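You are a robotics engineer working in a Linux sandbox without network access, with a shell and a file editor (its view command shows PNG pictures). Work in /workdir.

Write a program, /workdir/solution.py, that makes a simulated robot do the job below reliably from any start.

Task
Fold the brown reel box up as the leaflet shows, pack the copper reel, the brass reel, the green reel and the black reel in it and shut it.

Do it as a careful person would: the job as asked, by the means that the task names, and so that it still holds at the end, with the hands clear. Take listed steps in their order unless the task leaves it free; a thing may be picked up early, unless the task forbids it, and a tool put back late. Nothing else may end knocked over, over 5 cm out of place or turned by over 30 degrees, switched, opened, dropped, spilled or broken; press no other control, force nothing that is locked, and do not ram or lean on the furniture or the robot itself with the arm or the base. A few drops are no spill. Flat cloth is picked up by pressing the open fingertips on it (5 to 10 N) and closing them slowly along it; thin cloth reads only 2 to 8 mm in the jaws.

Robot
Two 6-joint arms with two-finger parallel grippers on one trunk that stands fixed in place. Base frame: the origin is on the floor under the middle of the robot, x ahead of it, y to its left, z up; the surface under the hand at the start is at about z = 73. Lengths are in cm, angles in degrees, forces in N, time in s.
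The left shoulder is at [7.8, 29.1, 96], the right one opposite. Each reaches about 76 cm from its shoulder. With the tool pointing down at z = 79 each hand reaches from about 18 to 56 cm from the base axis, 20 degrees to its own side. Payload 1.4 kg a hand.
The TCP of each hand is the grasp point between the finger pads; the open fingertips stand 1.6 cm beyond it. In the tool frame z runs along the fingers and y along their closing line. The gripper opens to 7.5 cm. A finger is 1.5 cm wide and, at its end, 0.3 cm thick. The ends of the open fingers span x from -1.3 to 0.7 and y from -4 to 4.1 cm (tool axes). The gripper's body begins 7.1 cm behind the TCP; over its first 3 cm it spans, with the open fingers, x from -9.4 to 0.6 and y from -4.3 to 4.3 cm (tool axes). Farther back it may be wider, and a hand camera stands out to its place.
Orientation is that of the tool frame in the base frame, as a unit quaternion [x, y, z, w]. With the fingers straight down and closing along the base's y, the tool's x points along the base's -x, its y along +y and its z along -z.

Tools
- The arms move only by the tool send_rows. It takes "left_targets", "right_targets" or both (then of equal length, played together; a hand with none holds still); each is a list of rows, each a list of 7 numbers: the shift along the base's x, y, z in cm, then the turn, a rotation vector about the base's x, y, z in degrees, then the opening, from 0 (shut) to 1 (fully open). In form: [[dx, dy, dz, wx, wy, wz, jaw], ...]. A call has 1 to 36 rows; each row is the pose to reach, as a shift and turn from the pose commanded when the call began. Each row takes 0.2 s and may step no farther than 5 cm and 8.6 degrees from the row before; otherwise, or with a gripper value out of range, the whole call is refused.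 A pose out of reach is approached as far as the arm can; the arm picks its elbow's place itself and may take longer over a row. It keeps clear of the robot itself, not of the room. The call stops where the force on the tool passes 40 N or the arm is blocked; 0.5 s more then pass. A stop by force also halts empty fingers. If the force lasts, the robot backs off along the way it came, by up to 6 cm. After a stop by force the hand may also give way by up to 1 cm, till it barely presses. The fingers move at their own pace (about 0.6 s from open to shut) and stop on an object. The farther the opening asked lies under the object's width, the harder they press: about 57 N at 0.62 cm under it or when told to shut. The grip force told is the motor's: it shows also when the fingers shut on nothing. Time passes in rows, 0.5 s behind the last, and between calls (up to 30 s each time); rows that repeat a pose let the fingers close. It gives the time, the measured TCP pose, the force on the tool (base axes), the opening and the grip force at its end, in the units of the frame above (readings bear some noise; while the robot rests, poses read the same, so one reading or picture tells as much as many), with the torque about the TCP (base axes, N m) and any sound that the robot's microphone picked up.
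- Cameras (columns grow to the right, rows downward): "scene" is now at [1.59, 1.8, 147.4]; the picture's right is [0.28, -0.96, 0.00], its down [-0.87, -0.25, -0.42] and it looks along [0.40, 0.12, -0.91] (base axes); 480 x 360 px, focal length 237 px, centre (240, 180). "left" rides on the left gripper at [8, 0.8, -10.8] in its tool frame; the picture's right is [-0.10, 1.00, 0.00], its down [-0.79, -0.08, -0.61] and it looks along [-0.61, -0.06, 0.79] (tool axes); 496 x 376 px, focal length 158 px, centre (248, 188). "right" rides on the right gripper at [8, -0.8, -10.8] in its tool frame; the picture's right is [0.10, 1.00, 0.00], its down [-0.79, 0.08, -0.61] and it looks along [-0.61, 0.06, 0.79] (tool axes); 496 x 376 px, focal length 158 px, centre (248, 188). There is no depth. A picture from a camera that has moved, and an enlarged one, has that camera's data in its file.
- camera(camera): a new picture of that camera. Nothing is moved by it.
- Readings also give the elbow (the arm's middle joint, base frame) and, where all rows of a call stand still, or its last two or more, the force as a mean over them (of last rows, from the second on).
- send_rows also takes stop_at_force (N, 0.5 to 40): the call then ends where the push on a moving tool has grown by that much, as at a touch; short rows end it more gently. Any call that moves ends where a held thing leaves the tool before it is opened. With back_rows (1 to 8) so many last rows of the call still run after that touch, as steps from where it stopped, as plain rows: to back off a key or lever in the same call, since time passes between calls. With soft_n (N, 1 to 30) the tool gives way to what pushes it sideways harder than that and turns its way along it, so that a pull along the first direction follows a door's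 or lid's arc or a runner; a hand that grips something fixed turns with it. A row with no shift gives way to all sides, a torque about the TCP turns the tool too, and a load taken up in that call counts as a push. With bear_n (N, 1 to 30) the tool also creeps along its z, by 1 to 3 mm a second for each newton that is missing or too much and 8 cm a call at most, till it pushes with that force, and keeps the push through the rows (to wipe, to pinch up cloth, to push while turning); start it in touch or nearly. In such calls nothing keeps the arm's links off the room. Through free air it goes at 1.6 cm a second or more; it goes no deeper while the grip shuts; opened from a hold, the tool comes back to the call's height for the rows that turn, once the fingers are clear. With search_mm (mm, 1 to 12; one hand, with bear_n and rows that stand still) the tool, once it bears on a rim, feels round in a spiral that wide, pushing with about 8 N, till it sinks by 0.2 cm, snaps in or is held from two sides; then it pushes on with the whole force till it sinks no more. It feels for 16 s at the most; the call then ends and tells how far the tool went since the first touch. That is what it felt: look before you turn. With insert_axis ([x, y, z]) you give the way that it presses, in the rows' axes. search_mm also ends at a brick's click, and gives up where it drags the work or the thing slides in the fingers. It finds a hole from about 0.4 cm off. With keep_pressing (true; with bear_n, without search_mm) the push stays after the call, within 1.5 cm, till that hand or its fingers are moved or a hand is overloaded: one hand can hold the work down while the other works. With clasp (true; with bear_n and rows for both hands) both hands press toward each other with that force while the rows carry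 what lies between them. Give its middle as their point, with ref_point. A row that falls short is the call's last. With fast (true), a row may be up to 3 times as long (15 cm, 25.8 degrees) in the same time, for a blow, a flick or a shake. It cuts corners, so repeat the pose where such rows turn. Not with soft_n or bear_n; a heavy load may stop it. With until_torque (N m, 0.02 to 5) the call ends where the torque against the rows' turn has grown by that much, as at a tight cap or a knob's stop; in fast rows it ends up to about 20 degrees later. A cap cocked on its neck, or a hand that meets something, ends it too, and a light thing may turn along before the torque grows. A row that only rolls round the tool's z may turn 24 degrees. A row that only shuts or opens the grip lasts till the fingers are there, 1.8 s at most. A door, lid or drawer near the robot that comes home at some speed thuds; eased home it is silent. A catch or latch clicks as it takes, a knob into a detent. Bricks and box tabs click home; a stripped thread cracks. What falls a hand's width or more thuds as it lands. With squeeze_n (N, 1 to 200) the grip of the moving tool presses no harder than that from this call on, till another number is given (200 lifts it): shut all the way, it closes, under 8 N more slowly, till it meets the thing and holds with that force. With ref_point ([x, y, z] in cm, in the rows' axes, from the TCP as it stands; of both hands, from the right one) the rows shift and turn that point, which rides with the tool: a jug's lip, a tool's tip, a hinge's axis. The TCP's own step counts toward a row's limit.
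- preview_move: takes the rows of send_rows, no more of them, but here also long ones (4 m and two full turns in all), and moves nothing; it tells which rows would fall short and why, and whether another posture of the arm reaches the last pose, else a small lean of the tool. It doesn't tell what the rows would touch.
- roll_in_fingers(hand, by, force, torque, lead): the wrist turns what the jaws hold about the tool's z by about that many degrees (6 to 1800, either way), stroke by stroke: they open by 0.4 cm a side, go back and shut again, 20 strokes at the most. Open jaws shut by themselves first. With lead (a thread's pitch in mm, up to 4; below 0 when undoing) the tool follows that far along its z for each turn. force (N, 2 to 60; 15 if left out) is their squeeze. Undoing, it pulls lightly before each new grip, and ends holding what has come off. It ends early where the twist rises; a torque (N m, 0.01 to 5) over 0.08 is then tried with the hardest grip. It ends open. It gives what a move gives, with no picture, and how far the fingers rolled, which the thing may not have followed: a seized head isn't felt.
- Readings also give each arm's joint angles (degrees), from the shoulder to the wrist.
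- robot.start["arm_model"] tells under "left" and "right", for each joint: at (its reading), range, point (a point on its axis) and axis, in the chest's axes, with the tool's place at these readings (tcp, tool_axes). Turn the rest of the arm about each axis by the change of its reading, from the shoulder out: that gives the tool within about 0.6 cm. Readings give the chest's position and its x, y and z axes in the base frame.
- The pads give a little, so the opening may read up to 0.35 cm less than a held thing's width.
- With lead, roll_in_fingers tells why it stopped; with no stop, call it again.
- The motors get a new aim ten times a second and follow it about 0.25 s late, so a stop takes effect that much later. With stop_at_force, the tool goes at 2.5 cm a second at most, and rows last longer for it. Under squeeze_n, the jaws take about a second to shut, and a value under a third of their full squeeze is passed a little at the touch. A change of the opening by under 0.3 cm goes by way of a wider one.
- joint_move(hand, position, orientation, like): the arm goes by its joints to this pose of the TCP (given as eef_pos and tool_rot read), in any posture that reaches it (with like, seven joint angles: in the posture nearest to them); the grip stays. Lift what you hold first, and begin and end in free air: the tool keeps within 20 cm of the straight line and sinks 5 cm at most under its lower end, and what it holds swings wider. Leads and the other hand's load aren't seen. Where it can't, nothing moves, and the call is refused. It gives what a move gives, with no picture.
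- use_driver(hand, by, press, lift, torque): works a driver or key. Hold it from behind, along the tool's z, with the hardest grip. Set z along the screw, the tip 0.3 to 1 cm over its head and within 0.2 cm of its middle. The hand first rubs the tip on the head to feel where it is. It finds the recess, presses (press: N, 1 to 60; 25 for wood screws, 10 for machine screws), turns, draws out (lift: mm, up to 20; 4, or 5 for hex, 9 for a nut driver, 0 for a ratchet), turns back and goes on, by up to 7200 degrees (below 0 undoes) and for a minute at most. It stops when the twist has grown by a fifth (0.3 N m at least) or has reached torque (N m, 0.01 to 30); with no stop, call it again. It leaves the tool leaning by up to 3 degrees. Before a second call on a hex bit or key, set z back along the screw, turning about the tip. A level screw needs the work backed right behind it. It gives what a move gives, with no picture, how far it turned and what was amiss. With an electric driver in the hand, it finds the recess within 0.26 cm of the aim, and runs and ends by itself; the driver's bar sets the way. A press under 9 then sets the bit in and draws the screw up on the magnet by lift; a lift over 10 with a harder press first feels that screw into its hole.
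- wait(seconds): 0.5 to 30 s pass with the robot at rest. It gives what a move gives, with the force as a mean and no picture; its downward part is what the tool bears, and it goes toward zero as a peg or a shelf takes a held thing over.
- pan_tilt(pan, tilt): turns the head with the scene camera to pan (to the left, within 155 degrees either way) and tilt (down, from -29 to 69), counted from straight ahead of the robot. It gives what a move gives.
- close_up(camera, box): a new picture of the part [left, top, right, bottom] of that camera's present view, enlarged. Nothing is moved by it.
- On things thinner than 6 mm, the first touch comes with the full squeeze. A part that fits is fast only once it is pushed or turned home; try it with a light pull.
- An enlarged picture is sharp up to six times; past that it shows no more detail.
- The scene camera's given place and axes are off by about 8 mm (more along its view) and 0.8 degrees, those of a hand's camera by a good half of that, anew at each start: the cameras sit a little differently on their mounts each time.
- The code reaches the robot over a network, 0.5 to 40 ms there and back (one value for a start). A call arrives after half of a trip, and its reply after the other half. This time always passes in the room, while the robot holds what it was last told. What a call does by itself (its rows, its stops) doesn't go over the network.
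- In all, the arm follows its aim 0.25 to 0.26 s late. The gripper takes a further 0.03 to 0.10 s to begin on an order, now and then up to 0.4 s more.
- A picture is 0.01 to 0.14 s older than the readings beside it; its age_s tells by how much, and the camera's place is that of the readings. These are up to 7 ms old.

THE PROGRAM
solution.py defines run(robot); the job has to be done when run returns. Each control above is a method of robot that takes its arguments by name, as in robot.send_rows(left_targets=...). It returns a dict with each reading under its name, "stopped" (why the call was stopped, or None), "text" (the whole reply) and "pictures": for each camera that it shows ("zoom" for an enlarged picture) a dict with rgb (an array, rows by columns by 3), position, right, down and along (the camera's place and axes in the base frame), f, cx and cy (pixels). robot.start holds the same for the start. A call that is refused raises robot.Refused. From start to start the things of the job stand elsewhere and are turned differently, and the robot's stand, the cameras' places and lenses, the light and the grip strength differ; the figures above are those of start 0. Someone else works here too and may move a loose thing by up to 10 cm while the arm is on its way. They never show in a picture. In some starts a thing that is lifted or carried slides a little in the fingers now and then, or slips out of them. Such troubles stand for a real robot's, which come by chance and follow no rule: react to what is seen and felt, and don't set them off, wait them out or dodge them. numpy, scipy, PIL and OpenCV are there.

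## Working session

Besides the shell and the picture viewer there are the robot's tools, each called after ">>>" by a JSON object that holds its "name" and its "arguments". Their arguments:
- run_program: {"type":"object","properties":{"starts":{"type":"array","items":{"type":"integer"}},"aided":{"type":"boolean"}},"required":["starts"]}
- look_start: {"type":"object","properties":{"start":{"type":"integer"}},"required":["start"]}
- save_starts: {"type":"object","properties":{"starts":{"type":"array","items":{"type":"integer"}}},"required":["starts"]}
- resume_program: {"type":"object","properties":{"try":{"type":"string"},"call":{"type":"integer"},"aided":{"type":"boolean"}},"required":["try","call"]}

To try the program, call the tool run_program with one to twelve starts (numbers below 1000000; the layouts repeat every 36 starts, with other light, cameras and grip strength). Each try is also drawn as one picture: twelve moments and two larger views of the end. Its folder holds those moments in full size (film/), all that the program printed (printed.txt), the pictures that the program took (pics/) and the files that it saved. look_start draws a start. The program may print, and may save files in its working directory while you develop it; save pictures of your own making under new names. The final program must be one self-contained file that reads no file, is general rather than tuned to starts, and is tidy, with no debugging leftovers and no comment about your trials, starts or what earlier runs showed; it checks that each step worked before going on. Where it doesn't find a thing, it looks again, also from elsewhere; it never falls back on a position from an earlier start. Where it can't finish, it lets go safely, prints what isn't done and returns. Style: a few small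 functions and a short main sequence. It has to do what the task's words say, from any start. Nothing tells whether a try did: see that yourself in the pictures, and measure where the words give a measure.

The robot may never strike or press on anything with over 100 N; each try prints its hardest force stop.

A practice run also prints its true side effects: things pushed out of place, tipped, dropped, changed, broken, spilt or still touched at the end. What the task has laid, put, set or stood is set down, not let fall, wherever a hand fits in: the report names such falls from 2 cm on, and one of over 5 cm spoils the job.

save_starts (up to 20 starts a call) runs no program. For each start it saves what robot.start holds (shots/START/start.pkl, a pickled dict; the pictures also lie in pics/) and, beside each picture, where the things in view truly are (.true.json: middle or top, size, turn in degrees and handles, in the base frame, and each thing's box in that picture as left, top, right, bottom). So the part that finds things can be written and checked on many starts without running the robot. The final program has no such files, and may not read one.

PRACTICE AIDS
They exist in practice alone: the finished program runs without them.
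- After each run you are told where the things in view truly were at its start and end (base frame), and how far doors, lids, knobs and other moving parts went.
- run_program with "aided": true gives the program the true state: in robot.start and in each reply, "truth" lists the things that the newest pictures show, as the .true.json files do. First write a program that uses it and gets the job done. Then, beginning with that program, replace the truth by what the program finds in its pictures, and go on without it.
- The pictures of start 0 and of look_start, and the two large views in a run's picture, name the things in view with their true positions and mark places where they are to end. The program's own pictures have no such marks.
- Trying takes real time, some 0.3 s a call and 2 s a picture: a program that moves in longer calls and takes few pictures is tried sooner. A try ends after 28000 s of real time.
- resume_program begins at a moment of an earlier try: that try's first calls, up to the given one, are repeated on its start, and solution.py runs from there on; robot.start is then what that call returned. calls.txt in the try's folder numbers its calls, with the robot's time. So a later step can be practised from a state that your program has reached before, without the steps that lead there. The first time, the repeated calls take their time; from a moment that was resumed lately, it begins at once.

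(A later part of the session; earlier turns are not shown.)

```bash
cd /workdir && sed -n 430,890p solution.py
```

```text
# The logarithms of red/green and green/blue, well exposed and overexposed.
TINTS = {"copper": [(0.36, 0.35), (0.03, 0.22)], "brass": [(0.13, 0.7), (0, 0.45)],
         "green": [(-0.5, 0.43), (-0.35, 0.33)], "black": [(-0.02, 0.04), (-0.02, 0.04)]}
REEL_RADIUS, REEL_HEIGHT = 2.4, 2.0
RING = np.array([(cos(angle), sin(angle)) for angle in range(0, 360, 20)])


def grid(xs, ys, step):
    return np.stack(np.meshgrid(np.arange(*xs, step), np.arange(*ys, step), indexing="ij"), -1)


def improve(misses, numbers, spread, widths):
    """One step toward the numbers, each near 0 by about its spread, that make misses(numbers) small.

    Misses beyond the widths count for little. Gives the numbers and their covariance.
    """
    now, step = misses(numbers), np.zeros(len(spread))
    slopes = np.array([misses(numbers + nudge) - now for nudge in np.eye(len(spread)) / 20]).T * 20
    for width in widths:
        weighted = slopes.T / (1 + ((now + slopes @ step) / width) ** 2)
        covariance = np.linalg.inv(weighted @ slopes + np.diag(np.power(spread, -2.0)))
        step = -covariance @ (weighted @ now + numbers / np.square(spread))
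    return numbers + step, covariance


def given_camera(picture):
    return Frame(picture["position"], turn(*rotvec(np.array([picture[axis] for axis in ("right", "down", "along")]).T)))


class View:
    """A picture, read as if it were thrown on the table from its camera's place."""

    def __init__(self, picture, camera, solids=()):
        self.camera, self.focal, self.centre = camera, picture["f"], np.array([picture["cx"], picture["cy"]])
        self.rgb = cv2.GaussianBlur(np.asarray(picture["rgb"], np.float32), (0, 0), 0.6)
        self.hiding, self.margin = [self.project(solid) for solid in solids], 4
        self.glare = np.clip((np.median(self.rgb) - 170) / 50, 0, 1)  # how far the picture is overexposed

    def project(self, points):
        local = self.camera.local(points)
        return self.centre + self.focal * local[..., :2] / np.maximum(local[..., 2:], 0.1)

    def shadow(self, points):
        rays = points - self.camera.origin
        return self.camera.origin[:2] + rays[:, :2] * (TABLE - self.camera.origin[2]) / rays[:, 2:]

    def pixels(self, spots, height=0.0):
        return self.project(np.insert(spots, 2, TABLE + height, axis=-1))

    def colours(self, spots, height=0.0):
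        """The colours at spots on a level, NaN outside of the picture."""
        where = np.moveaxis(self.pixels(spots, height)[..., ::-1] - 0.5, -1, 0)
        return np.stack([map_coordinates(self.rgb[..., n], where, order=1, cval=np.nan) for n in range(3)], -1)

    def warmth(self, spots):
        """High on card, low on the table and on the robot."""
        red, _, blue = np.moveaxis(self.colours(spots), -1, 0)
        return (red - blue) / (red + blue + 100) * (1 + 1.6 * self.glare)

    def shows(self, spots):
        inside = np.isfinite(self.warmth(spots))
        return inside & (distance(self.hiding, self.pixels(spots)) > self.margin)

    def rim(self, solids):
        """The visible outline of the solids: its points as mixtures of their corners, and its normals."""
        shadows = [self.shadow(solid) for solid in solids]
        corners, first, mix, normals = np.vstack(shadows), 0, [], []
        for shadow in shadows:
            hull = ConvexHull(shadow)
            for (a, b), edge in zip(hull.simplices + first, hull.equations):
                count = int(np.linalg.norm(corners[a] - corners[b]) / 0.5)
                rows = np.zeros((count, len(corners)))
                rows[:, a] = (np.arange(count) + 0.5) / max(count, 1)
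                rows[:, b] = 1 - rows[:, a]
                mix.append(rows)
                normals += [edge[:2]] * count
            first += len(shadow)
        mix, normals = np.vstack(mix), np.array(normals)
        spots = mix @ corners
        free = (distance(shadows, spots + 0.1 * normals) > 0.05) & (distance(shadows, spots + 0.6 * normals) > 0.1)
        free &= self.shows(spots)
        return mix[free], normals[free]

    def edges(self, spots, steps, reach):
        """After how many steps outward from each spot the card ends, and whether it does."""
        offsets = np.arange(-reach - 1.5, reach + 1.6, 0.5)
        warmth = self.warmth(spots[:, None] + steps[:, None] * offsets[:, None])
        drop, offsets = np.nan_to_num(warmth[:, :-6] - warmth[:, 6:]), offsets[3:-3]
        best, most = drop.argmax(1)[:, None], drop.max(1, keepdims=True)
        weights = np.maximum(drop - most / 2, 0) * (abs(np.arange(len(offsets)) - best) < 6) + 1e-9
        return weights @ offsets / weights.sum(1), most[:, 0] > max(0.025, 0.3 * np.percentile(np.append(most, 0), 75))

    def fit(self, solids, spread, reach):
        """The numbers with which solids(numbers) fills the card's outline, their covariance and the share that matches."""
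        def misses(numbers):
            return ((mix @ self.shadow(np.vstack(solids(numbers))) - spots) * normals * scale).sum(1)[found] - ends[found]

        better = np.zeros(len(spread))
        for reach in [*np.geomspace(reach, 3, 7).round(), 3]:
            numbers = better
            mix, normals = self.rim(solids(numbers))
            spots = mix @ self.shadow(np.vstack(solids(numbers)))
            scale = np.linalg.norm(self.pixels(spots + 0.1 * normals) - self.pixels(spots), axis=1)[:, None] * 10
            ends, found = self.edges(spots, normals / scale, reach)
            better, covariance = improve(lambda numbers: misses(numbers) * 3 / reach, numbers, spread, [3, 1.5, 1, 0.7, 0.7])
        return numbers, covariance, np.sum(found & (abs(ends) < np.maximum(1.5, 0.2 * scale[:, 0]))) / max(len(found), 60)

    def search(self, box, folds, angles):
        """Roughly where, within reach of both hands, the box's shape is to be seen."""
        spots, patch = grid((10, 85), (-50, 50), 0.5), grid((-32, 32.1), (-32, 32.1), 0.5)
        warmth = self.warmth(spots)
        card = np.where(self.shows(spots), np.clip((warmth - np.nanpercentile(warmth, 20)) / 0.065 - 1, -1, 1), 0)
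        near, best = (abs(spots - [40, 0]) < [20, 28]).all(-1), []
        for angle in heading(box) + np.array(angles):
            turned = on_table(*box.origin[:2], angle)
            off = distance([self.shadow(solid) for solid in box_solids(turned, folds)], patch + box.origin[:2])
            inside, around = off < 0, (off > 0) & (off < 3)
            score = cv2.filter2D(card, -1, inside / inside.sum() - around / around.sum(), borderType=cv2.BORDER_CONSTANT)
            best.append((score[near].max(), *spots[near][score[near].argmax()], angle))
        return on_table(*max(best)[1:])

    def reels(self, area):
        """The round tops of a reel's size within the bounds of some points: how sure, which reel by its tint, and where."""
        spots = grid(*np.c_[area.min(0) - 3, area.max(0) + 3][:2], 0.2)
        shade = np.log(self.colours(spots, REEL_HEIGHT) + 10)
        inner, outer = ([np.roll(shade, -np.round(way * radius / 0.2).astype(int), (0, 1)) for way in RING] for radius in (2.0, 2.8))
        contrast = np.nan_to_num([np.linalg.norm(a - b, axis=-1) for a, b in zip(inner, outer)])
        roundness = cv2.GaussianBlur(np.sort(contrast, axis=0)[1:5].mean(0), (0, 0), 1)
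        for peak in map(tuple, np.argwhere((roundness > 0.07) & (roundness == cv2.dilate(roundness, np.ones((27, 27)))))):
            top = np.array([layer[peak] for layer in inner])
            tint = -np.diff(np.median(top, axis=0))
            off, name = min((np.linalg.norm(tint - np.dot([1 - self.glare, self.glare], TINTS[name])), name) for name in TINTS)
            merit = roundness[peak] / (np.linalg.norm(top.std(0)) + 0.05) * np.exp(-(off / 0.35) ** 2)
            if merit > (1 if name == "black" else 0.3) and self.shows(spots[peak][None])[0]:
                yield merit, name, spots[peak]

    def bare(self, spots, sample):
        """How far the table is bare round each spot of a grid; the sample marks spots that show its colour."""
        shade = np.log(self.colours(spots) + 10)
        shade -= np.nanmedian(shade[sample], axis=0)
        plain = (np.ptp(shade, axis=-1) < 0.12) & (abs(shade.mean(-1)) < 0.35) & self.shows(spots)
        return cv2.distanceTransform(cv2.medianBlur(np.pad(plain, 2).astype(np.uint8), 3), cv2.DIST_L2, 5)[2:-2, 2:-2] * np.ptp(spots[:2, 0, 0])


SURVEY = np.array(block((16, 76), (-50, 44), [TABLE]))


class Eyes:
    """Knows where the cameras truly are, where the box stands and how far its panels are folded."""

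    def __init__(self, hands):
        self.hands, self.robot = hands, hands.robot
        self.mounts = {camera: Frame([0, 0, 0]) for camera in ("scene", *HANDS)}
        self.box, self.folds = on_table(40, 0), dict.fromkeys(PANELS, 0)
        self.reels, self.lane = {}, 0.0  # lane: how far to the left the box is worked on
        self.whole = self.table = None   # the head's whole view, and its last one of the table

    def turn_head(self, pan, tilt):
        self.robot.pan_tilt(pan=pan, tilt=tilt)
        picture = self.robot.camera(camera="scene")["pictures"]["scene"]
        self.whole = View(picture, given_camera(picture))

    def place(self, camera, picture):
        """Where the scene camera or that of a hand truly was for a picture."""
        given = given_camera(picture) @ self.mounts[camera]
        if camera == "scene":
            return given
        arm = self.hands.arms[camera]
        q = arm.joints(picture["reading"])
        return arm.true_pose(q) @ arm.forward(q)[0].inverse() @ given

    def take(self, camera, points=SURVEY):
        """A picture of a hand's camera, or that part of the scene which holds the points."""
        if camera != "scene":
            return {**self.robot.camera(camera=HANDS[camera])["pictures"][HANDS[camera]], "reading": self.hands.reading}
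        pixels = self.whole.pixels(self.whole.shadow(points))
        middle, size = (pixels.min(0) + pixels.max(0)) / 2, 2 * self.whole.centre
        half = size * min(((np.ptp(pixels, axis=0) + 20) / size).max(), 1) / 2
        middle = np.clip(middle, half, size - half)
        reply = self.robot.close_up(camera=camera, box=np.r_[middle - half, middle + half].round().astype(int).tolist())
        return {**reply["pictures"]["zoom"], "reading": self.hands.reading}

    def view(self, camera, picture):
        arms = [arm for hand, arm in self.hands.arms.items() if camera in ("scene", hand)]
        solids = [solid for arm in arms for solid in arm.solids(picture["reading"])]
        return View(picture, self.place(camera, picture), [PLATE, *solids] if camera == "scene" else solids[:4])

    def look(self, camera="scene", points=SURVEY):
        return self.view(camera, self.take(camera, points))

    def survey(self):
        """Looks over the whole table, with the arms out of the way, and notes where the reels lie."""
        self.hands.withdraw(50)
        self.table = self.look()
        self.reels = {name: spot for _, name, spot in sorted(self.table.reels(SURVEY))}

    def match(self, view, box, guess):
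        """The share of the outline that matches, the box and its folds, starting from a place and guessed folds."""
        def state(numbers):
            folds = {name: angle + more for (name, angle), more in zip(loose.items(), numbers[3:])}
            return on_table(*box.origin[:2] + numbers[:2], heading(box) + numbers[2]), {**self.folds, **folds}

        springy = ("front", "back", "flap", ("side", LEFT), ("side", RIGHT))
        loose = {**{name: self.folds[name] for name in springy if self.folds[name] % 90}, **guess}
        numbers, _, share = view.fit(lambda numbers: box_solids(*state(numbers)), [1.5, 1.5, 5] + [8] * len(loose), 24)
        return share, *state(numbers)

    def locate(self, *guesses):
        """Finds the box anew. Each guess tells which folds may have changed, and to about what."""
        guesses = guesses or [{}]
        outline = np.vstack([solid for guess in guesses for solid in box_solids(self.box, {**self.folds, **guess})])
        view = self.look("scene", np.r_[outline + [3, 3, 0], outline - [3, 3, 0]])
        matches = [self.match(view, self.box, guess) for guess in guesses]
        if max(match[0] for match in matches) < 0.7:
            view = self.look()
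            matches += [self.match(view, view.search(self.box, {**self.folds, **guess}, range(-48, 49, 8)), guess) for guess in guesses]
        share, box, folds = max(matches, key=lambda match: match[0])
        require(share > 0.5, "the box is not to be seen as it should be")
        self.box, self.folds = box, folds
        return box


def sight(eyes, camera, picture):
    """Where a camera stands to the flat blank, and the weight of that sighting. None if it does not show the blank."""
    view = eyes.view(camera, picture)
    if camera == "scene":
        view.margin = view.focal * sin(3)  # what the robot hides is no better known than the camera's place

    def blank(error):
        return view.camera @ Frame(view.camera.origin + error[:3], turn(*error[3:]) @ view.camera.axes).inverse() @ eyes.box

    error, covariance, share = view.fit(lambda error: box_solids(blank(error), {}), [1.5] * 3 + [4] * 3, 30)
    play = np.diag(np.square([0.1] * 3 + [0.25] * 3)) * (camera != "scene")
    if share > 0.7:
        return camera, picture, blank(error).inverse() @ view.camera, np.linalg.inv(np.linalg.cholesky(covariance + play))


def adjust(eyes, sightings):
    """Sets the joints' offsets, the cameras' mounts and the blank's place so that all sightings agree."""
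    def misses(numbers):
        for camera, mount in zip(eyes.mounts, numbers[:18].reshape(3, 6)):
            eyes.mounts[camera] = Frame(mount[:3], turn(*mount[3:]))
        for arm, errors in zip(eyes.hands.arms.values(), numbers[18:36].reshape(2, 9)):
            arm.calibrate(errors[:6], errors[6:])
        eyes.box = on_table(*guess + numbers[36:])
        rows = []
        for camera, picture, relative, weight in sightings:
            seen, believed = eyes.box @ relative, eyes.place(camera, picture)
            rows.append(weight @ np.r_[seen.origin - believed.origin, rotvec(seen.axes @ believed.axes.T)])
        return np.concatenate(rows)

    guess = np.r_[eyes.box.origin[:2], heading(eyes.box)]
    spread = np.r_[0.5, 0.5, 1.2, [0.5] * 3, [0.3, 0.3, 0.5, 0.25, 0.25, 0.25] * 2, [0.4, 0.2, 0.4, 3, 1.6, 1.8, 0.15, 0.15, 0.15] * 2, 20, 20, 40]
    numbers = np.zeros(len(spread))
    for widths in ([1000], [30, 10], [5, 3, 2.5]):
        numbers = improve(misses, numbers, spread, widths)[0]


VIEWPOINTS = [((33, 15, 12), 5, -10, 5), ((42, 13, 10), -10, 12, 42), ((36, 16, 7), -85, -28, 8),
              ((45, 16, 6), -128, -28, 28), ((38, 18, 11), -130, 10, 12)]


def find_blank(eyes):
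    """Gives a close picture of the flat blank; the head turns this way and that till it is seen."""
    for pan, tilt in ((0, 65), (20, 58), (-20, 58)):
        eyes.turn_head(pan, tilt)
        eyes.survey()
        view = eyes.table
        for _ in range(2):
            eyes.box = view.search(eyes.box, {}, range(0, 360, 8))
            picture = eyes.take("scene", np.vstack(box_solids(eyes.box, {})))
            view = eyes.view("scene", picture)
        if sight(eyes, "scene", picture):
            return picture
    raise Missed("the blank is not to be seen")


def measure(hands, eyes):
    """Uses the flat blank as a gauge for the cameras and the arms."""
    pictures = [("scene", find_blank(eyes))]
    line = on_table(0, (eyes.box @ MIDDLE).origin[1] * 0.7)
    for (x, y, z), yaw, ahead, outward in VIEWPOINTS:
        hands.move_both({hand: [line.key([x, y * hand, z], tool(yaw * hand, ahead, outward * hand), 7.5)] * 2 for hand in HANDS})
        pictures += [(hand, eyes.take(hand)) for hand in HANDS]
    for _ in range(2):
        sightings = list(filter(None, (sight(eyes, *picture) for picture in pictures)))
        require({camera for camera, *_ in sightings} == set(eyes.mounts), "a camera does not show the blank")
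        adjust(eyes, sightings)
    eyes.survey()
    require(np.linalg.norm(eyes.box.origin - eyes.locate().origin) < 0.4, "the blank has moved meanwhile")
    eyes.lane = np.clip((eyes.box @ MIDDLE).origin[1], -4.5, 4)


# ---------------------------------------------------------------- the reels

HAND_POINTS = np.vstack([(np.linspace(FINGER_SHAPE[:4], FINGER_SHAPE[4:], 8).reshape(-1, 3) + [0, 3.6, 0]) * [1, side, 1]
                         for side in (1, -1)] + HAND_PARTS)
PLACES = {"copper": (-2.1, -4.2), "brass": (2.6, 4.2), "green": (2.6, -1.2), "black": (-2.1, 1.1)}
PACKING_LEAN, HANDY = 22, 54  # the lean with which reels go into the box, and how far ahead the hands reach with it


def on_reel(spot, yaw, lean, height=0.0, gap=0.0, pace=4.5):
    """The fingers on a reel, with the hand leaning toward its camera."""
    return on_table(*spot, yaw).key([lean / 70 - 0.3, 0, 0.8 + lean / 150 + height], tool(0, -lean), gap, pace=pace)


def grip_at(hands, hand, spot, lean, obstacles):
    """The yaw and the lean with which the hand reaches a reel at the spot and keeps clear of the obstacles, or None."""
    for yaw in sorted(-hand * np.arange(150, -46, -15), key=abs):
        key = on_reel(spot, yaw, lean)
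        pose = Frame(key[TIP], tool(*key[TURN])) @ Frame([0, 0, -1.6])
        if distance([PLATE, *obstacles], pose.point(HAND_POINTS)).min() > 0.8 and all(
                hands.arms[hand].reaches(Frame([0, 0, height]) @ pose) for height in (6, 0)):
            return yaw, lean


def obstacles_for(eyes, name):
    ring = np.vstack([np.insert(RING * REEL_RADIUS, 2, height, axis=1) for height in (0, REEL_HEIGHT)])
    return [on_table(*spot).point(ring) for other, spot in eyes.reels.items() if other != name] + [
        solid for solid in box_solids(eyes.box, eyes.folds) if solid[:, 2].max() > TABLE + 1]


def find_reel(hands, eyes, name):
    """Looks for a reel from the head, then from the hands. Gives the hand on its side."""
    eyes.survey()
    for x, y in ((32, 32), (34, 16), (50, 16), (52, 32)):
        if name not in eyes.reels:
            hands.move_both({hand: [WORLD.key([x, y * hand, 20], tool(0, 25 - x), 7.5)] for hand in HANDS})
            seen = sorted(reel for hand in HANDS for reel in eyes.look(hand).reels(SURVEY))
            eyes.reels.update({other: spot for _, other, spot in seen if other == name})
    require(name in eyes.reels, f"the {name} reel is not to be seen")
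    return LEFT if eyes.reels[name][1] > (eyes.box @ MIDDLE).origin[1] else RIGHT


def pick_reel(hands, eyes, hand, name, grip):
    """Goes over the reel, looks whether it still lies there, and takes it."""
    spot = eyes.reels[name]
    hands.move(hand, on_reel([spot[0], hand * max(spot[1] * hand, 24)], *grip, 9, 7.2), on_reel(spot, *grip, 6, 7.2))
    seen = [(np.linalg.norm(place - spot), place) for _, other, place in eyes.look(hand).reels(spot + RING * 11)
            if other == name or np.linalg.norm(place - spot) < 1.5]
    moved, place = min(seen, default=(0, spot))
    require(moved < 1.5, "the reel has been moved")
    spot = (spot + place) / 2
    hands.move(hand, on_reel(spot, *grip, 2.5, 7.2), *[on_reel(spot, *grip, 0, gap, 0.8) for gap in (7.2, 7.2, 5.5, 4.5, 0, 0)],
               squeeze_n=200)
    require(hands.holds(hand, 2 * REEL_RADIUS), "the reel is not in the jaws")
    hands.move(hand, on_reel(spot, *grip, 3.2, pace=1.5))


def put_reel(hands, hand, spot, grip, floor):
    """Lowers the reel till it stands, and lets go."""
    hands.move(hand, on_reel(spot, *grip, floor + 2.5, pace=2), on_reel(spot, *grip, floor - 0.2, pace=0.7))
    require(hands.holds(hand, 2 * REEL_RADIUS), "the reel has slipped")
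    hands.move(hand, *[on_reel(spot, *grip, floor + height, 2 * REEL_RADIUS + 0.7, 1.5) for height in (0, 0, 0, 0, 7)])
    hands.anchor(hand)


def lower_reels(hands):
    """A hand that was stopped with a reel in it lowers the reel till it stands."""
    for hand, arm in hands.arms.items():
        if hands.grips(hand) and hands.holds(hand, 2 * REEL_RADIUS):
            with suppress(Missed):
                hands.move(hand, hands.eased(hand, rise=TABLE + 0.9 - arm.key[2]), stop_at_force=12)


def set_aside(hands, eyes, name, zone, farthest):
    """Puts a reel on a bare spot nearby that lies outside of the zone and no farther ahead than given."""
    hand, spots = find_reel(hands, eyes, name), grid((20, 76), (-46, 44), 0.5)
    obstacles, off_box = obstacles_for(eyes, name), distance(box_solids(eyes.box, eyes.folds), spots)
    room = np.minimum(eyes.table.bare(spots, (off_box > 1) & (off_box < 8)), distance(zone, spots)) - REEL_RADIUS
    free = (room > 0.8) & (spots[..., 0] > 26) & (spots[..., 0] < farthest) & (spots[..., 1] * hand > 0)
    cost = np.linalg.norm(spots - eyes.reels[name], axis=-1) - 8 * np.minimum(room, 2.5) + 15 * (spots[..., 0] > HANDY)
    for lean in (PACKING_LEAN, 35, 48, 0, -20):
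        grip = grip_at(hands, hand, eyes.reels[name], lean, obstacles)
        for goal in spots[free][cost[free].argsort()][:600:30] if grip else ():
            release = grip_at(hands, hand, goal, lean, obstacles)
            if release:
                pick_reel(hands, eyes, hand, name, grip)
                hands.move(hand, on_reel(goal, *release, 3.2, pace=3))
                return put_reel(hands, hand, goal, release, 0)
    raise Missed(f"the {name} reel is out of reach, or there is no room for it")


def in_box(eyes, name):
    return name in eyes.reels and distance(box_solids(eyes.box, eyes.folds)[:1], eyes.reels[name]) < -1.5


def carry_in(hands, eyes, hand, name, grip):
    """Takes a reel to its place in the box, low over the table for most of the way."""
    pick_reel(hands, eyes, hand, name, grip)
    u, v, _ = eyes.box.local([*eyes.reels[name], TABLE])
    out, beside, place = eyes.box.point([(u, hand * max(v * hand, 17), 0), (0, 18 * hand, 0), (*PLACES[name], 0)])[:, :2]
    level = heading(eyes.box), PACKING_LEAN
    hands.move(hand, on_reel(out, *grip, 3.2, pace=3), on_reel(beside, *level, 3.5, pace=3),
               on_reel(beside + (place - beside) / 5, *level, 7, pace=2), on_reel(place, *level, 7, pace=3))
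    put_reel(hands, hand, place, level, CARD)


def pack_reel(hands, eyes, name):
    """Goes on till the reel is seen in the box; one that lies awkwardly is first put where it is handy."""
    for _ in range(4):
        hand = find_reel(hands, eyes, name)
        eyes.locate()
        if in_box(eyes, name):
            return
        grip = grip_at(hands, hand, eyes.reels[name], PACKING_LEAN, obstacles_for(eyes, name))
        if grip:
            carry_in(hands, eyes, hand, name, grip)
        else:
            set_aside(hands, eyes, name, [eyes.box.point(block((-12, 25), (-12.5, 12.5), [0]))], HANDY)
    raise Missed("the reel is not to be seen in the box")


# ---------------------------------------------------------------- the working place

ELBOW_ROOM = np.array([block((-12, 25), (-16, 16), [0]), block((15, 21), (-18.5, 18.5), [0])])


def slide_way(box, goal, share):
    return blend(box @ MIDDLE, goal @ MIDDLE, share) @ MIDDLE.inverse()


def slide_box(hands, box, goal, apart):
    """Both hands press their fingertips on the card and slide it to the goal; what they trail by is made up."""
    across = turn(z=-heading(slide_way(box, goal, 0.5))) @ [0, apart, 0]

    def at(hand, share, height, down=0.0, pull=0.0, pace=4.5):
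        spot, later = (slide_way(box, goal, share + more).point(across * hand + [0, 0, height]) for more in (0, 0.01))
        push = pull * (later - spot) / np.linalg.norm(later - spot) - [0, 0, down]
        return Frame(spot).key([0, 0, 0], tool(0, min(34 - spot[0], 0), (20 - apart) * hand), push=push, pace=pace)

    hands.move_both({hand: [at(hand, 0, 8), at(hand, 0, 1.3), at(hand, 0, CARD, 3, pace=0.35), at(hand, 0, CARD, 9),
                            *[at(hand, share, CARD, 9, 4.5, 1.5) for share in np.linspace(0, 1, 5)]] for hand in HANDS})
    for _ in range(2):
        trail = {hand: at(hand, 1, CARD)[:2] - hands.tip(hand)[:2] for hand in HANDS}
        hands.move_both({hand: [arm.key + np.pad(trail[hand], (0, 10))] for hand, arm in hands.arms.items()})
    hands.move_both({hand: [at(hand, 1, CARD, 6), at(hand, 1, CARD), at(hand, 1, 8)] for hand in HANDS})


def place_box(hands, eyes, slack=0):
    """Brings the box straight before the robot, where both hands reach it; reels in its way are set aside first."""
    goal = on_table(33.5, eyes.lane)
    for _ in range(12):
        box = eyes.locate()
        zone = [*goal.point(ELBOW_ROOM)] + [solid for share in np.linspace(0.1, 1, 19)
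                                            for solid in box_solids(slide_way(box, goal, share), eyes.folds)]
        in_the_way = [name for name, spot in eyes.reels.items() if distance(zone, spot) < REEL_RADIUS + 0.5 - 2 * slack]
        if in_the_way:
            set_aside(hands, eyes, in_the_way[0], zone, 70)
            eyes.survey()
        elif all(abs(np.r_[heading(box), box.origin - goal.origin]) / (1 + slack / 2) < [5, 0.7, 1.7, 1]):
            return box
        else:
            eyes.box = slide_way(box, goal, min(1, 45 / abs(heading(box))))
            slide_box(hands, box, eyes.box, 5 if any(eyes.folds.values()) else 11.7)
            hands.withdraw()
    raise Missed("the box does not slide into place")


# ---------------------------------------------------------------- the sides and their ears
```

```bash
cd /workdir && sed -n 890,1280p solution.py
```

```text
def pin(box, hand, u, v, force):
    """Waypoints that set the shut fingertips on the card and hold it down."""
    at = partial(box.key, axes=tool(0, 0, 25 * hand))
    return [at([u, v * hand, 8]), at([u, v * hand, 1.3]), at([u, v * hand, CARD], push=(0, 0, -3), pace=0.35),
            at([u, v * hand, CARD], push=(0, -hand * force / 7, -force))]


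def start_side(hands, box, hand):
    """Lifts a side off the table: one fingertip stands on the floor, the other pad takes the edge up.

    Tells whether the edge has stayed on the pad.
    """
    def standing(height, lean, gap, force, pace=1):
        return box.key([-1, 11.3 * hand, height], tool(0, 0, lean * hand), gap, 0, (0, 0, -force), pace)

    def rocking(lean, gap, force):
        return box.key([-1, 8.35 * hand, CARD], tool(0, 0, lean * hand), gap, -hand, (0, 0, -force), 1)

    hands.move_both({-hand: [hands.eased(-hand), parked(-hand)], hand: [
        standing(8, 3, 7.4, 0, 4.5), standing(1.2, 3, 7.4, 0, 4.5), standing(0.15, 3.5, 7.4, 3, 0.35)]})
    hands.move(hand, standing(0.15, 3.5, 7.4, 18), standing(0.15, 3.5, 6.9, 18), standing(0.15, 3.2, 6.4, 19),
               standing(0.15, 2.6, 6, 20), *[standing(0.15, 2, 5.6, 20)] * 2, squeeze_n=15)
    hands.move(hand, rocking(-3, 5.2, 20), rocking(-12, 4.8, 20), rocking(-24, 4.3, 19))
    pinched = hands.grips(hand) or hands.width(hand) > 4.85
    with suppress(Missed):  # the edge may come off the pad as the load goes, which stops the move
        hands.move(hand, rocking(-14, 4.3, 2))
    hands.move(hand, rocking(-12, 7, 0), standing(4, 0, 7.4, 0, 3), squeeze_n=200)
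    hands.anchor(hand)
    return pinched


def raise_side(hands, box, hand):
    """Slips the shut fingers under the lifted side and folds it well past upright."""
    def at(out, height, inward=0.0, up=0.0, pace=1.2):
        return box.key([-1, (SIDE + out) * hand, height], tool(0, -5, 12 * hand), push=(0, -inward * hand, up), pace=pace)

    def arc(angle, force, radius=3.9):
        return at(radius * cos(angle) + 0.5 * sin(angle), 0.15 + radius * sin(angle), force * sin(angle), force * cos(angle))

    hands.move_both({hand: [at(6.5, 4, pace=4), at(6.5, 1.2, pace=4), at(6.5, 0.25)], -hand: pin(box, -hand, -2.5, 3.5, 14)})
    hands.move(hand, at(5.2, 0.25, 3), at(4.9, 0.6, 7), at(4.2, 1.8, 6, 2), arc(60, 4))
    require(hands.tip(hand)[2] > TABLE + 1.2, "the fingers have not got under the side")
    hands.move(hand, arc(90, 4), arc(115, 4), arc(140, 5), arc(150, 10, 4.3))
    hands.wait(5)
    hands.move(hand, arc(140, 3), arc(100, 0), at(3, 5, pace=3))


def fold_side(hands, eyes, hand):
    side, box = ("side", hand), place_box(hands, eyes)
    for _ in range(3 * (eyes.folds[side] < 20)):
        lifted = start_side(hands, box, hand)
        box = eyes.locate({side: 8})
        if lifted:
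            break
    raise_side(hands, box, hand)
    hands.withdraw()
    eyes.locate(*[{side: angle, ("ear", hand, -1): -angle / 8, ("ear", hand, 1): -angle / 8} for angle in (82, 50, 5)])
    require(eyes.folds[side] > 76, "the side does not stand")


def roll_ear(hands, box, hand, end):
    """Grips the ear at the front (-1) or back (+1) end of a side and rolls it well past square."""
    most, dwell = (153, 5) if end > 0 else (142, 1.5)

    def at(angle, gap, height=2.8):
        bearing = -hand * (angle if end > 0 else 180 - angle)
        axes = turn(z=np.clip(bearing, -most, most)) @ tool(0, -31 * (end < 0))
        side = box @ Frame([EAR * end, SIDE * hand, 0.15], turn(x=-2 * hand))
        return side.key([3.4 * cos(bearing), 3.4 * sin(bearing), height], axes, gap, pace=3)

    hands.move(hand, at(-10, 4.2, 7), at(-10, 4.2), at(5 - 5 * end, 2), *[at(15 - 15 * end, 0)] * 2)
    hands.move(hand, *[at(angle, 0) for angle in np.linspace(45, most, 5)])
    require(hands.holds(hand, CARD), "the ear is not in the jaws")
    hands.wait(dwell)
    hands.move(hand, at(most - 5, 1), at(130, 1.6), at(108, 2.5, 4), at(95, 3, 7))


def fold_ears(hands, eyes, hand):
    if eyes.folds["side", hand] < 76 and eyes.folds["ear", hand, -1] < 60:
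        fold_side(hands, eyes, hand)
    hands.move(-hand, *pin(place_box(hands, eyes, 1), -hand, 13, 7.5, 9))
    for end in (-1, 1):
        if eyes.folds["ear", hand, end] < 60:
            roll_ear(hands, eyes.locate(), hand, end)
            eyes.folds["ear", hand, end] = 82
    hands.withdraw()


# ---------------------------------------------------------------- the front wall

def on_side(box, tip=0, gap=0, height=2.4, down=0, back=0, lean=8):
    """The left hand's grip on the left side of the tray, which is tipped back by so much."""
    side = panel_frame(box, ("side", LEFT), {"floor": tip, ("side", LEFT): -lean})
    return side.key([3.2, SIDE, height], tool(0, -22), gap, push=(-back, 0, -down) @ side.axes, pace=3)


def at_front(box, u, height, ahead=0.0, up=0.0, gap=0.0, lean=-10, tip=0, pace=1.5):
    """The tip of the right hand's farther finger at the front wall."""
    floor = panel_frame(box, "floor", {"floor": tip})
    return floor.key([u, -3, height], turn(y=-tip) @ tool(90, lean, -28.5 - min(height, 8)), gap, -1, (ahead, 0, up), pace)


def on_front(box, hand, height=1.5, gap=0.0, down=0.0):
    """A hand's grip on the finished front wall."""
    return box.key([-6.3, 3 * hand, height], tool(-90 * hand, 0, 30 * hand), gap, push=(0, 0, -down))


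def tip_tray(hands, box):
    """The left hand grips the left side and tips the tray back, so that the front comes off the table."""
    hands.move_both({LEFT: [on_side(box, 0, 4, 8), on_side(box, 0, 4), *[on_side(box)] * 3],
                     RIGHT: [box.key([-9, -20, 16], tool(90, 0, -20))]})
    require(hands.holds(LEFT, CARD), "the side is not in the jaws")
    hands.move(LEFT, *[on_side(box, tip, down=3) for tip in (10, 25, 45)])


def lift_front(hands, box, tipped):
    """The right hand gets behind the front wall and keeps it up while the tray comes down again."""
    def behind(angle, tip):
        return at_front(box, FRONT - 8.8 * cos(angle) - 0.5, 0.15 + 8.8 * sin(angle), 2.5 * sin(angle), 2.5 * cos(angle), tip=tip)

    u, _, height = box.local(panel_frame(box, "floor", {"floor": tipped}).point([FRONT_EDGE, 0, -2.9]))
    hands.move(RIGHT, box.key([u, -12, 20], tool(90, -10, -20)), at_front(box, u - 0.5, 20, pace=4), at_front(box, u, height, pace=3))
    hands.move_both({LEFT: [*[on_side(box, tip, down=5, back=2) for tip in (45, 45, 30, 15, 0)],
                            on_side(box, -1.5, down=11, back=1.5, lean=0)],
                     RIGHT: [behind(15, tipped), behind(35, tipped), behind(55, 30), behind(70, 15), behind(82, 0)]})


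def roll_front(hands, box):
    """The right hand strokes the inner wall over the ears and down, its nearer finger staying outside."""
    at = partial(at_front, box)
    hands.move(RIGHT, at(-5.8, 8, 6, -1.5), at(-4.6, 7.3, 6, -4, 5.5), at(-3.8, 5.5, 4, -9, 6.3), at(-3.8, 4, 1, -11, 5.8, -3),
               at(-4.5, 2.2, 0, -9, 4.5, 0), at(-5.3, 1.7, 0, -7, 2.5, 0), *[at(-6.3, 1.5, 0, -3, 0, 0)] * 3)
    hands.move(LEFT, on_side(box, lean=0))
    hands.let_go(LEFT, 2.5, 6)
    hands.withdraw(which=[LEFT])


def lock_front(hands, eyes):
    """One hand keeps the double wall together while the other presses on its top, till both tabs have clicked home."""
    def at(height, down=0.0, pace=4.5):
        return box.key([u, -(5.2 + height / 4) * hand, height], tool(25 * hand, 10, -25 * hand), push=(0, 0, -down), pace=pace)

    for hand, u in ((RIGHT, -6), (RIGHT, -6), (RIGHT, -5.7), (RIGHT, -6.3), (LEFT, -6), (LEFT, -5.7)):
        hold_front(hands, eyes, hand, 34)
        hands.move(hand, *[hands.eased(hand)] * 3, squeeze_n=10)
        box = eyes.locate()
        hands.move(-hand, at(9), at(6.6), at(5.5, 3, 0.4), at(5.4, 15))
        hands.move(-hand, at(5.4, 27))
        hands.move(hand, *[hands.eased(hand, 1.2)] * 3)  # with a little play the inner wall sinks all the way
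        hands.wait(2.5)
        hands.move(-hand, at(5.4, 10))
        hands.move(hand, *[hands.eased(hand, 0)] * 2, squeeze_n=200)
        hands.move(-hand, at(5.5), at(9), squeeze_n=200)
        if hands.clicks >= 2:
            return
    raise Missed("the tabs have not clicked")


def fold_front(hands, eyes):
    tip_tray(hands, place_box(hands, eyes, 1))
    box = eyes.box
    eyes.locate(*[{"floor": tip, "back": tip} for tip in (42, 20, 0)])
    tip = eyes.folds["floor"]
    eyes.box, eyes.folds["floor"], eyes.folds["back"] = box, 0, 12
    require(tip > 33, "the tray has not tipped")
    lift_front(hands, box, min(tip, 45))
    eyes.locate(*[{"front": angle, "inner": angle / 6, ("side", LEFT): 89} for angle in (77, 30, 0)])
    raised = eyes.folds["front"]
    eyes.folds.update(front=0.6 * raised, inner=0)
    require(raised > 60, "the front wall has not come up")
    roll_front(hands, eyes.box)
    eyes.folds.update({name: 90 for name in PANELS if name in ("front", "top", "inner") or name[0] in ("side", "ear")})
    require(hands.holds(RIGHT, DOUBLE_WALL), "the inner wall is not down")


# ---------------------------------------------------------------- the back wall and the lid's panels

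def hold_front(hands, eyes, hand, x):
    """The hand takes the front wall, unless it holds it, and slides the box to that distance from the robot."""
    if not hands.holds(hand, DOUBLE_WALL):
        hands.withdraw()
        at = partial(on_front, eyes.locate(), hand)
        hands.move(hand, at(9, 5), at(gap=5), at(gap=2), at(), at())
    height = max(1.5, hands.tip(hand)[2] - TABLE - 0.1)  # the jaws may have shut higher up than they were meant to
    hands.move(hand, on_front(on_table(x, eyes.lane), hand, height, down=2))
    require(hands.holds(hand, DOUBLE_WALL), "the front wall is not in the jaws")
    eyes.box = on_table(x, eyes.lane)
    return eyes.locate()


@contextmanager
def lid_off_table(hands, eyes, hand):
    """Where the lid has sunk too low for a finger to get under it, the hand on the front wall lifts the box meanwhile."""
    held, sunk = hands.arms[hand].key, eyes.folds["back"] < 7
    if sunk:
        hands.move(hand, hands.eased(hand, rise=3))
        eyes.folds["back"] += 11
    yield
    if sunk:
        hands.move(hand, held)


def raise_back(hands, eyes, hand, edge):
    """The shut fingers get under the lid's edge and lift it round till the back wall has taken its crease."""
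    def at(angle, v, force=0.0, pace=2.0):
        tip = box.local(panel_frame(box, "lid", {"back": min(angle, 90), "lid": max(angle - 90, 0)}).point([19.5, v * hand, -0.4]))
        push = force * np.array([-sin(angle), -hand * max(cos(angle), 0) / 2, cos(angle)])
        return box.key(tip, tool(0, 0, 54 * hand), push=push, pace=pace)

    box, v = hold_front(hands, eyes, -hand, 31), edge - 2.5
    with lid_off_table(hands, eyes, -hand):
        hands.move(hand, at(40, edge + 4, pace=4), at(7, edge + 2, pace=4), at(7, v))
    hands.move(hand, *[at(angle, v, 3) for angle in np.linspace(20, 105, 6)])
    hands.wait(2)
    hands.move(hand, at(90, v, pace=3), at(52, v, pace=3), at(52, edge + 3, pace=3))
    eyes.locate({"back": 42}, {"back": 10})
    require(eyes.folds["back"] > 28, "the back wall has not come up")
    eyes.folds["back"] = 41  # where it springs back to; the lid now faces the camera, which hardly shows its angle


def at_crease(box, hand, name, folds):
    """Gives waypoints on the flap or a wing, by how far the lid is still raised and the panel folded."""
    hinge, outward, slant = ([FLAP, 4 * hand, 0.15], 0, 47) if name == "flap" else ([18.4, WING * hand, 0.15], 90, 30)

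    def at(raised, fold, gap, roll=None, radius=2.8, finger=0, force=0.0, down=0.0, pace=3.0):
        lid = panel_frame(box, "lid", {part: folds[part] * raised for part in ("back", "lid")})
        axes = turn(y=90 - (fold if roll is None else roll)) @ tool(-90 * hand, 0, slant * hand)
        push = (-force * sin(fold), 0, force * cos(fold) - down)
        crease = lid @ Frame(hinge, turn(z=outward * hand))
        return crease.key([radius * cos(fold), 0, radius * sin(fold)], axes, gap, finger * hand, push, pace)

    return at


def grip_panel(hands, hand, at, fold):
    """The lower finger gets under the panel without touching the table, and the jaws shut."""
    roll = max(fold, 46)
    under = at(1, fold - 4, 5.5, roll, 2.2, pace=2)
    under[2] = max(under[2], TABLE + 3)
    hands.move(hand, at(1, max(fold, 30), 6, roll + 6, 7, pace=4.5), under, *[at(1, fold + 6, 2.5, roll, 2.4)] * 2,
               *[at(1, roll - 10, 0, roll, 2.4)] * 2)
    require(hands.holds(hand, CARD), "the panel is not in the jaws")


def fold_flap(hands, eyes):
    """Rolls the flap only just past square: its spring has to hold the lid shut."""
    raise_back(hands, eyes, LEFT, 13)
    at = at_crease(eyes.box, LEFT, "flap", eyes.folds)
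    grip_panel(hands, LEFT, at, eyes.folds["flap"])
    hands.move(LEFT, at(0.7, 70, 0), at(0.5, 90, 0), *[at(0.4, 102, 0, down=0.5)] * 2)
    require(hands.holds(LEFT, CARD), "the flap has slipped")
    hands.move(LEFT, at(0.45, 80, 0), at(0.5, 65, 3, 75), at(0.5, 70, 5, 80, 10, pace=4))
    eyes.folds.update(back=22, flap=50)


def fold_wing(hands, eyes, hand):
    """Grips a wing, lays the lid on the table, rolls the wing over and presses it flat; the lid gives way sideways meanwhile."""
    def pressing(fold, gap, roll, force):
        return at(0, fold, gap, roll, 3.2, 1, force) - np.pad([0, hand], (0, 10))

    at = at_crease(hold_front(hands, eyes, -hand, 31), hand, "wing", eyes.folds)
    with lid_off_table(hands, eyes, -hand):
        grip_panel(hands, hand, at, eyes.folds["wing", hand])
    hands.move(hand, at(0.6, 70, 0), at(0.25, 100, 0, down=1), at(0, 116, 0, down=2))
    hands.move(hand, pressing(126, 1, 109, 7), pressing(155, 2.5, 102, 8), pressing(168, 3, 96, 12))
    hands.wait(2.5)
    hands.move(hand, pressing(155, 4, 95, 3), pressing(115, 6, 95, 1), at(0, 110, 6, 100, 14, 1, pace=4), parked(hand))
    eyes.locate(*[{("wing", hand): angle} for angle in (90, 55, 10)])
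    require(eyes.folds["wing", hand] > 82, "the wing does not stand")


def stand_lid(hands, eyes):
    """Raises the back wall again and moves the box to where the reels can be put in."""
    raise_back(hands, eyes, RIGHT, 8.8)
    hands.move(RIGHT, parked(RIGHT))
    hold_front(hands, eyes, LEFT, 36)
    hands.withdraw()


# ---------------------------------------------------------------- shutting the lid

def turn_box(hands, box, goal):
    """The left hand takes the front wall, above the reels, and slides the box round to the goal."""
    def at(place, height=3.4, gap=0.0, down=0.0):
        return place.key([-6.3, 0, height], tool(-90), gap, push=(0, 0, -down))

    hands.move(LEFT, at(box, 20, 5), at(box, 9, 4), at(box, 4.2, 4), at(box, gap=2), *[at(box)] * 2)
    require(hands.holds(LEFT, DOUBLE_WALL), "the front wall is not in the jaws")
    hands.move(LEFT, *[at(blend(box, goal, share), down=2) for share in np.linspace(0, 1, 5)], at(goal))
    hands.let_go(LEFT, 2.8, 6)


def from_behind(box, u, height, ahead=0.0, down=0.0, pace=2.0):
    """Both tips of the open left hand, which leans back over the lid."""
    return box.key([u, 0, height], tool(180, 48), 7.4, push=(-ahead, 0, -down), pace=pace)


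def before_front(box, u, height, ahead=0.0, down=0.0, gap=0.0, lean=45, pace=3.0):
    """The tip of the right hand's inner finger at the front of the box."""
    return box.key([u, 0, height], tool(-90, -lean), gap, 1, (ahead, 0, -down), pace)


def lower_lid(hands, box, creased):
    """The right hand stands against the front wall; the left one brings the lid over.

    A lid that is creased already is pushed low down, so that its wings come over the ears.
    """
    at = partial(from_behind, box)
    hands.move(LEFT, hands.eased(LEFT, rise=3), box.key([2, 0, 20], tool(-120, 10), 7.4), box.key([20, 0, 20], tool(180, 35), 7.4))
    hands.move_both({RIGHT: [before_front(box, -8.5, 9), before_front(box, -8.5, 3.5), before_front(box, -6.9, 3.5)],
                     LEFT: [at(23, 17, pace=4), at(22, 11, pace=4)]})
    over = [at(13, 7.3), at(5, 7.3, 3, 0, 1.5)] if creased else [at(15.5, 13.2, 1.5), at(8, 14.5, 2), at(3.3, 12, 2.5, 1.2, 1.5)]
    hands.move(LEFT, *over, at(1.7, 9, 1.5, 3.2, 1.2))


def tuck_flap(hands, box):
    """One right fingertip takes over the lid, the other one folds the flap behind the front wall; the left hand backs the box."""
    def at(u, *way, **how):
        return before_front(box, u + deeper, *way, **how)

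    deeper = 0.0
    hands.move(RIGHT, at(-11, 4.5), at(-10, 14.5, lean=35), at(-2, 14.5, gap=5, lean=10), at(-2, 10.6, 0, 2, 5, 5, pace=1))
    hands.move(LEFT, *[from_behind(box, *spot, pace=3) for spot in ((3, 9.3), (8.7, 7), (8.7, 3.8), (7.5, 3.8))])
    hands.move_both({RIGHT: [at(-1.9, 10.8, 4, 2.5, 3.5, 38, pace=1)], LEFT: [from_behind(box, 7.5, 3.8, 1.5)]})
    for span in (9.1, 8.6, 8.1):
        deeper += box.local(hands.tip(LEFT))[0] - box.local(hands.tip(RIGHT))[0] - span
        hands.move(RIGHT, at(-1.9, 10.8, 4, 2.5, 3.5, 38, pace=0.5), at(-2.6, 7.7, 4.5, 3, 3.5, 39, pace=0.5))
        if box.local(hands.tip(RIGHT))[2] < 8.25:
            break
        hands.move(RIGHT, at(-1.9, 10.8, 4, 2.5, 3.5, 38, pace=1))
    deeper /= 2
    hands.move_both({RIGHT: [at(-3.3, 7.1, 0, 4, 4.2, 15, pace=1.5), at(-3.4, 5.2, 0, 8, 4.7, 2, pace=1)],
                     LEFT: [from_behind(box, 7.5, 3.8)]})
    hands.wait(6)


def shut_lid(hands, eyes):
    """Turns the box's hinge to the left, so that each hand has an end of it, and shuts the lid."""
    def lid_angle():
        eyes.survey()
        eyes.locate({}, *[{"back": back, "lid": lid, "flap": max(lid, 50)} for back, lid in ((48, 42), (85, 50), (89, 92))])
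        return eyes.folds["back"] + eyes.folds["lid"]

    if lid_angle() < 110:
        goal = on_table(36, -2, 98)
        turn_box(hands, eyes.box, goal)
        eyes.box = goal
        eyes.locate()
    lower_lid(hands, eyes.box, eyes.folds["lid"] > 25)
    tuck_flap(hands, eyes.box)
    require(lid_angle() > 172 and not any(in_box(eyes, name) for name in PLACES), "the lid stands open")


# ---------------------------------------------------------------- the job

STEPS = [("find the blank", measure),
         *[(f"fold the {name} side up", partial(fold_side, hand=hand)) for hand, name in HANDS.items()],
         *[(f"fold the {name} ears in", partial(fold_ears, hand=hand)) for hand, name in HANDS.items()],
         ("fold the front wall over the ears", fold_front),
         ("lock the front wall's tabs", lock_front),
         ("raise the back wall and fold the flap", fold_flap),
         *[(f"fold the {name} wing", partial(fold_wing, hand=hand)) for hand, name in HANDS.items()],
         ("stand the lid up", stand_lid),
         *[(f"pack the {name} reel", partial(pack_reel, name=name)) for name in PLACES],
         ("shut the lid", shut_lid)]


def attempt(hands, eyes, what, step):
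    """Tries a step a few times; after each miss both hands let go. Tells whether it worked."""
    for _ in range(5):
        try:
            step(hands, eyes)
            return True
        except Missed as trouble:
            print(f"Could not {what}: {trouble}.")
            lower_reels(hands)
            hands.retreat()
    return False


def run(robot):
    hands = Hands(robot)
    eyes = Eyes(hands)
    for index, (what, step) in enumerate(STEPS):
        if not attempt(hands, eyes, what, step):
            print("Not done:", "; ".join(what for what, _ in STEPS[index:]))
            return
    print("The box is folded, packed and shut.")
```

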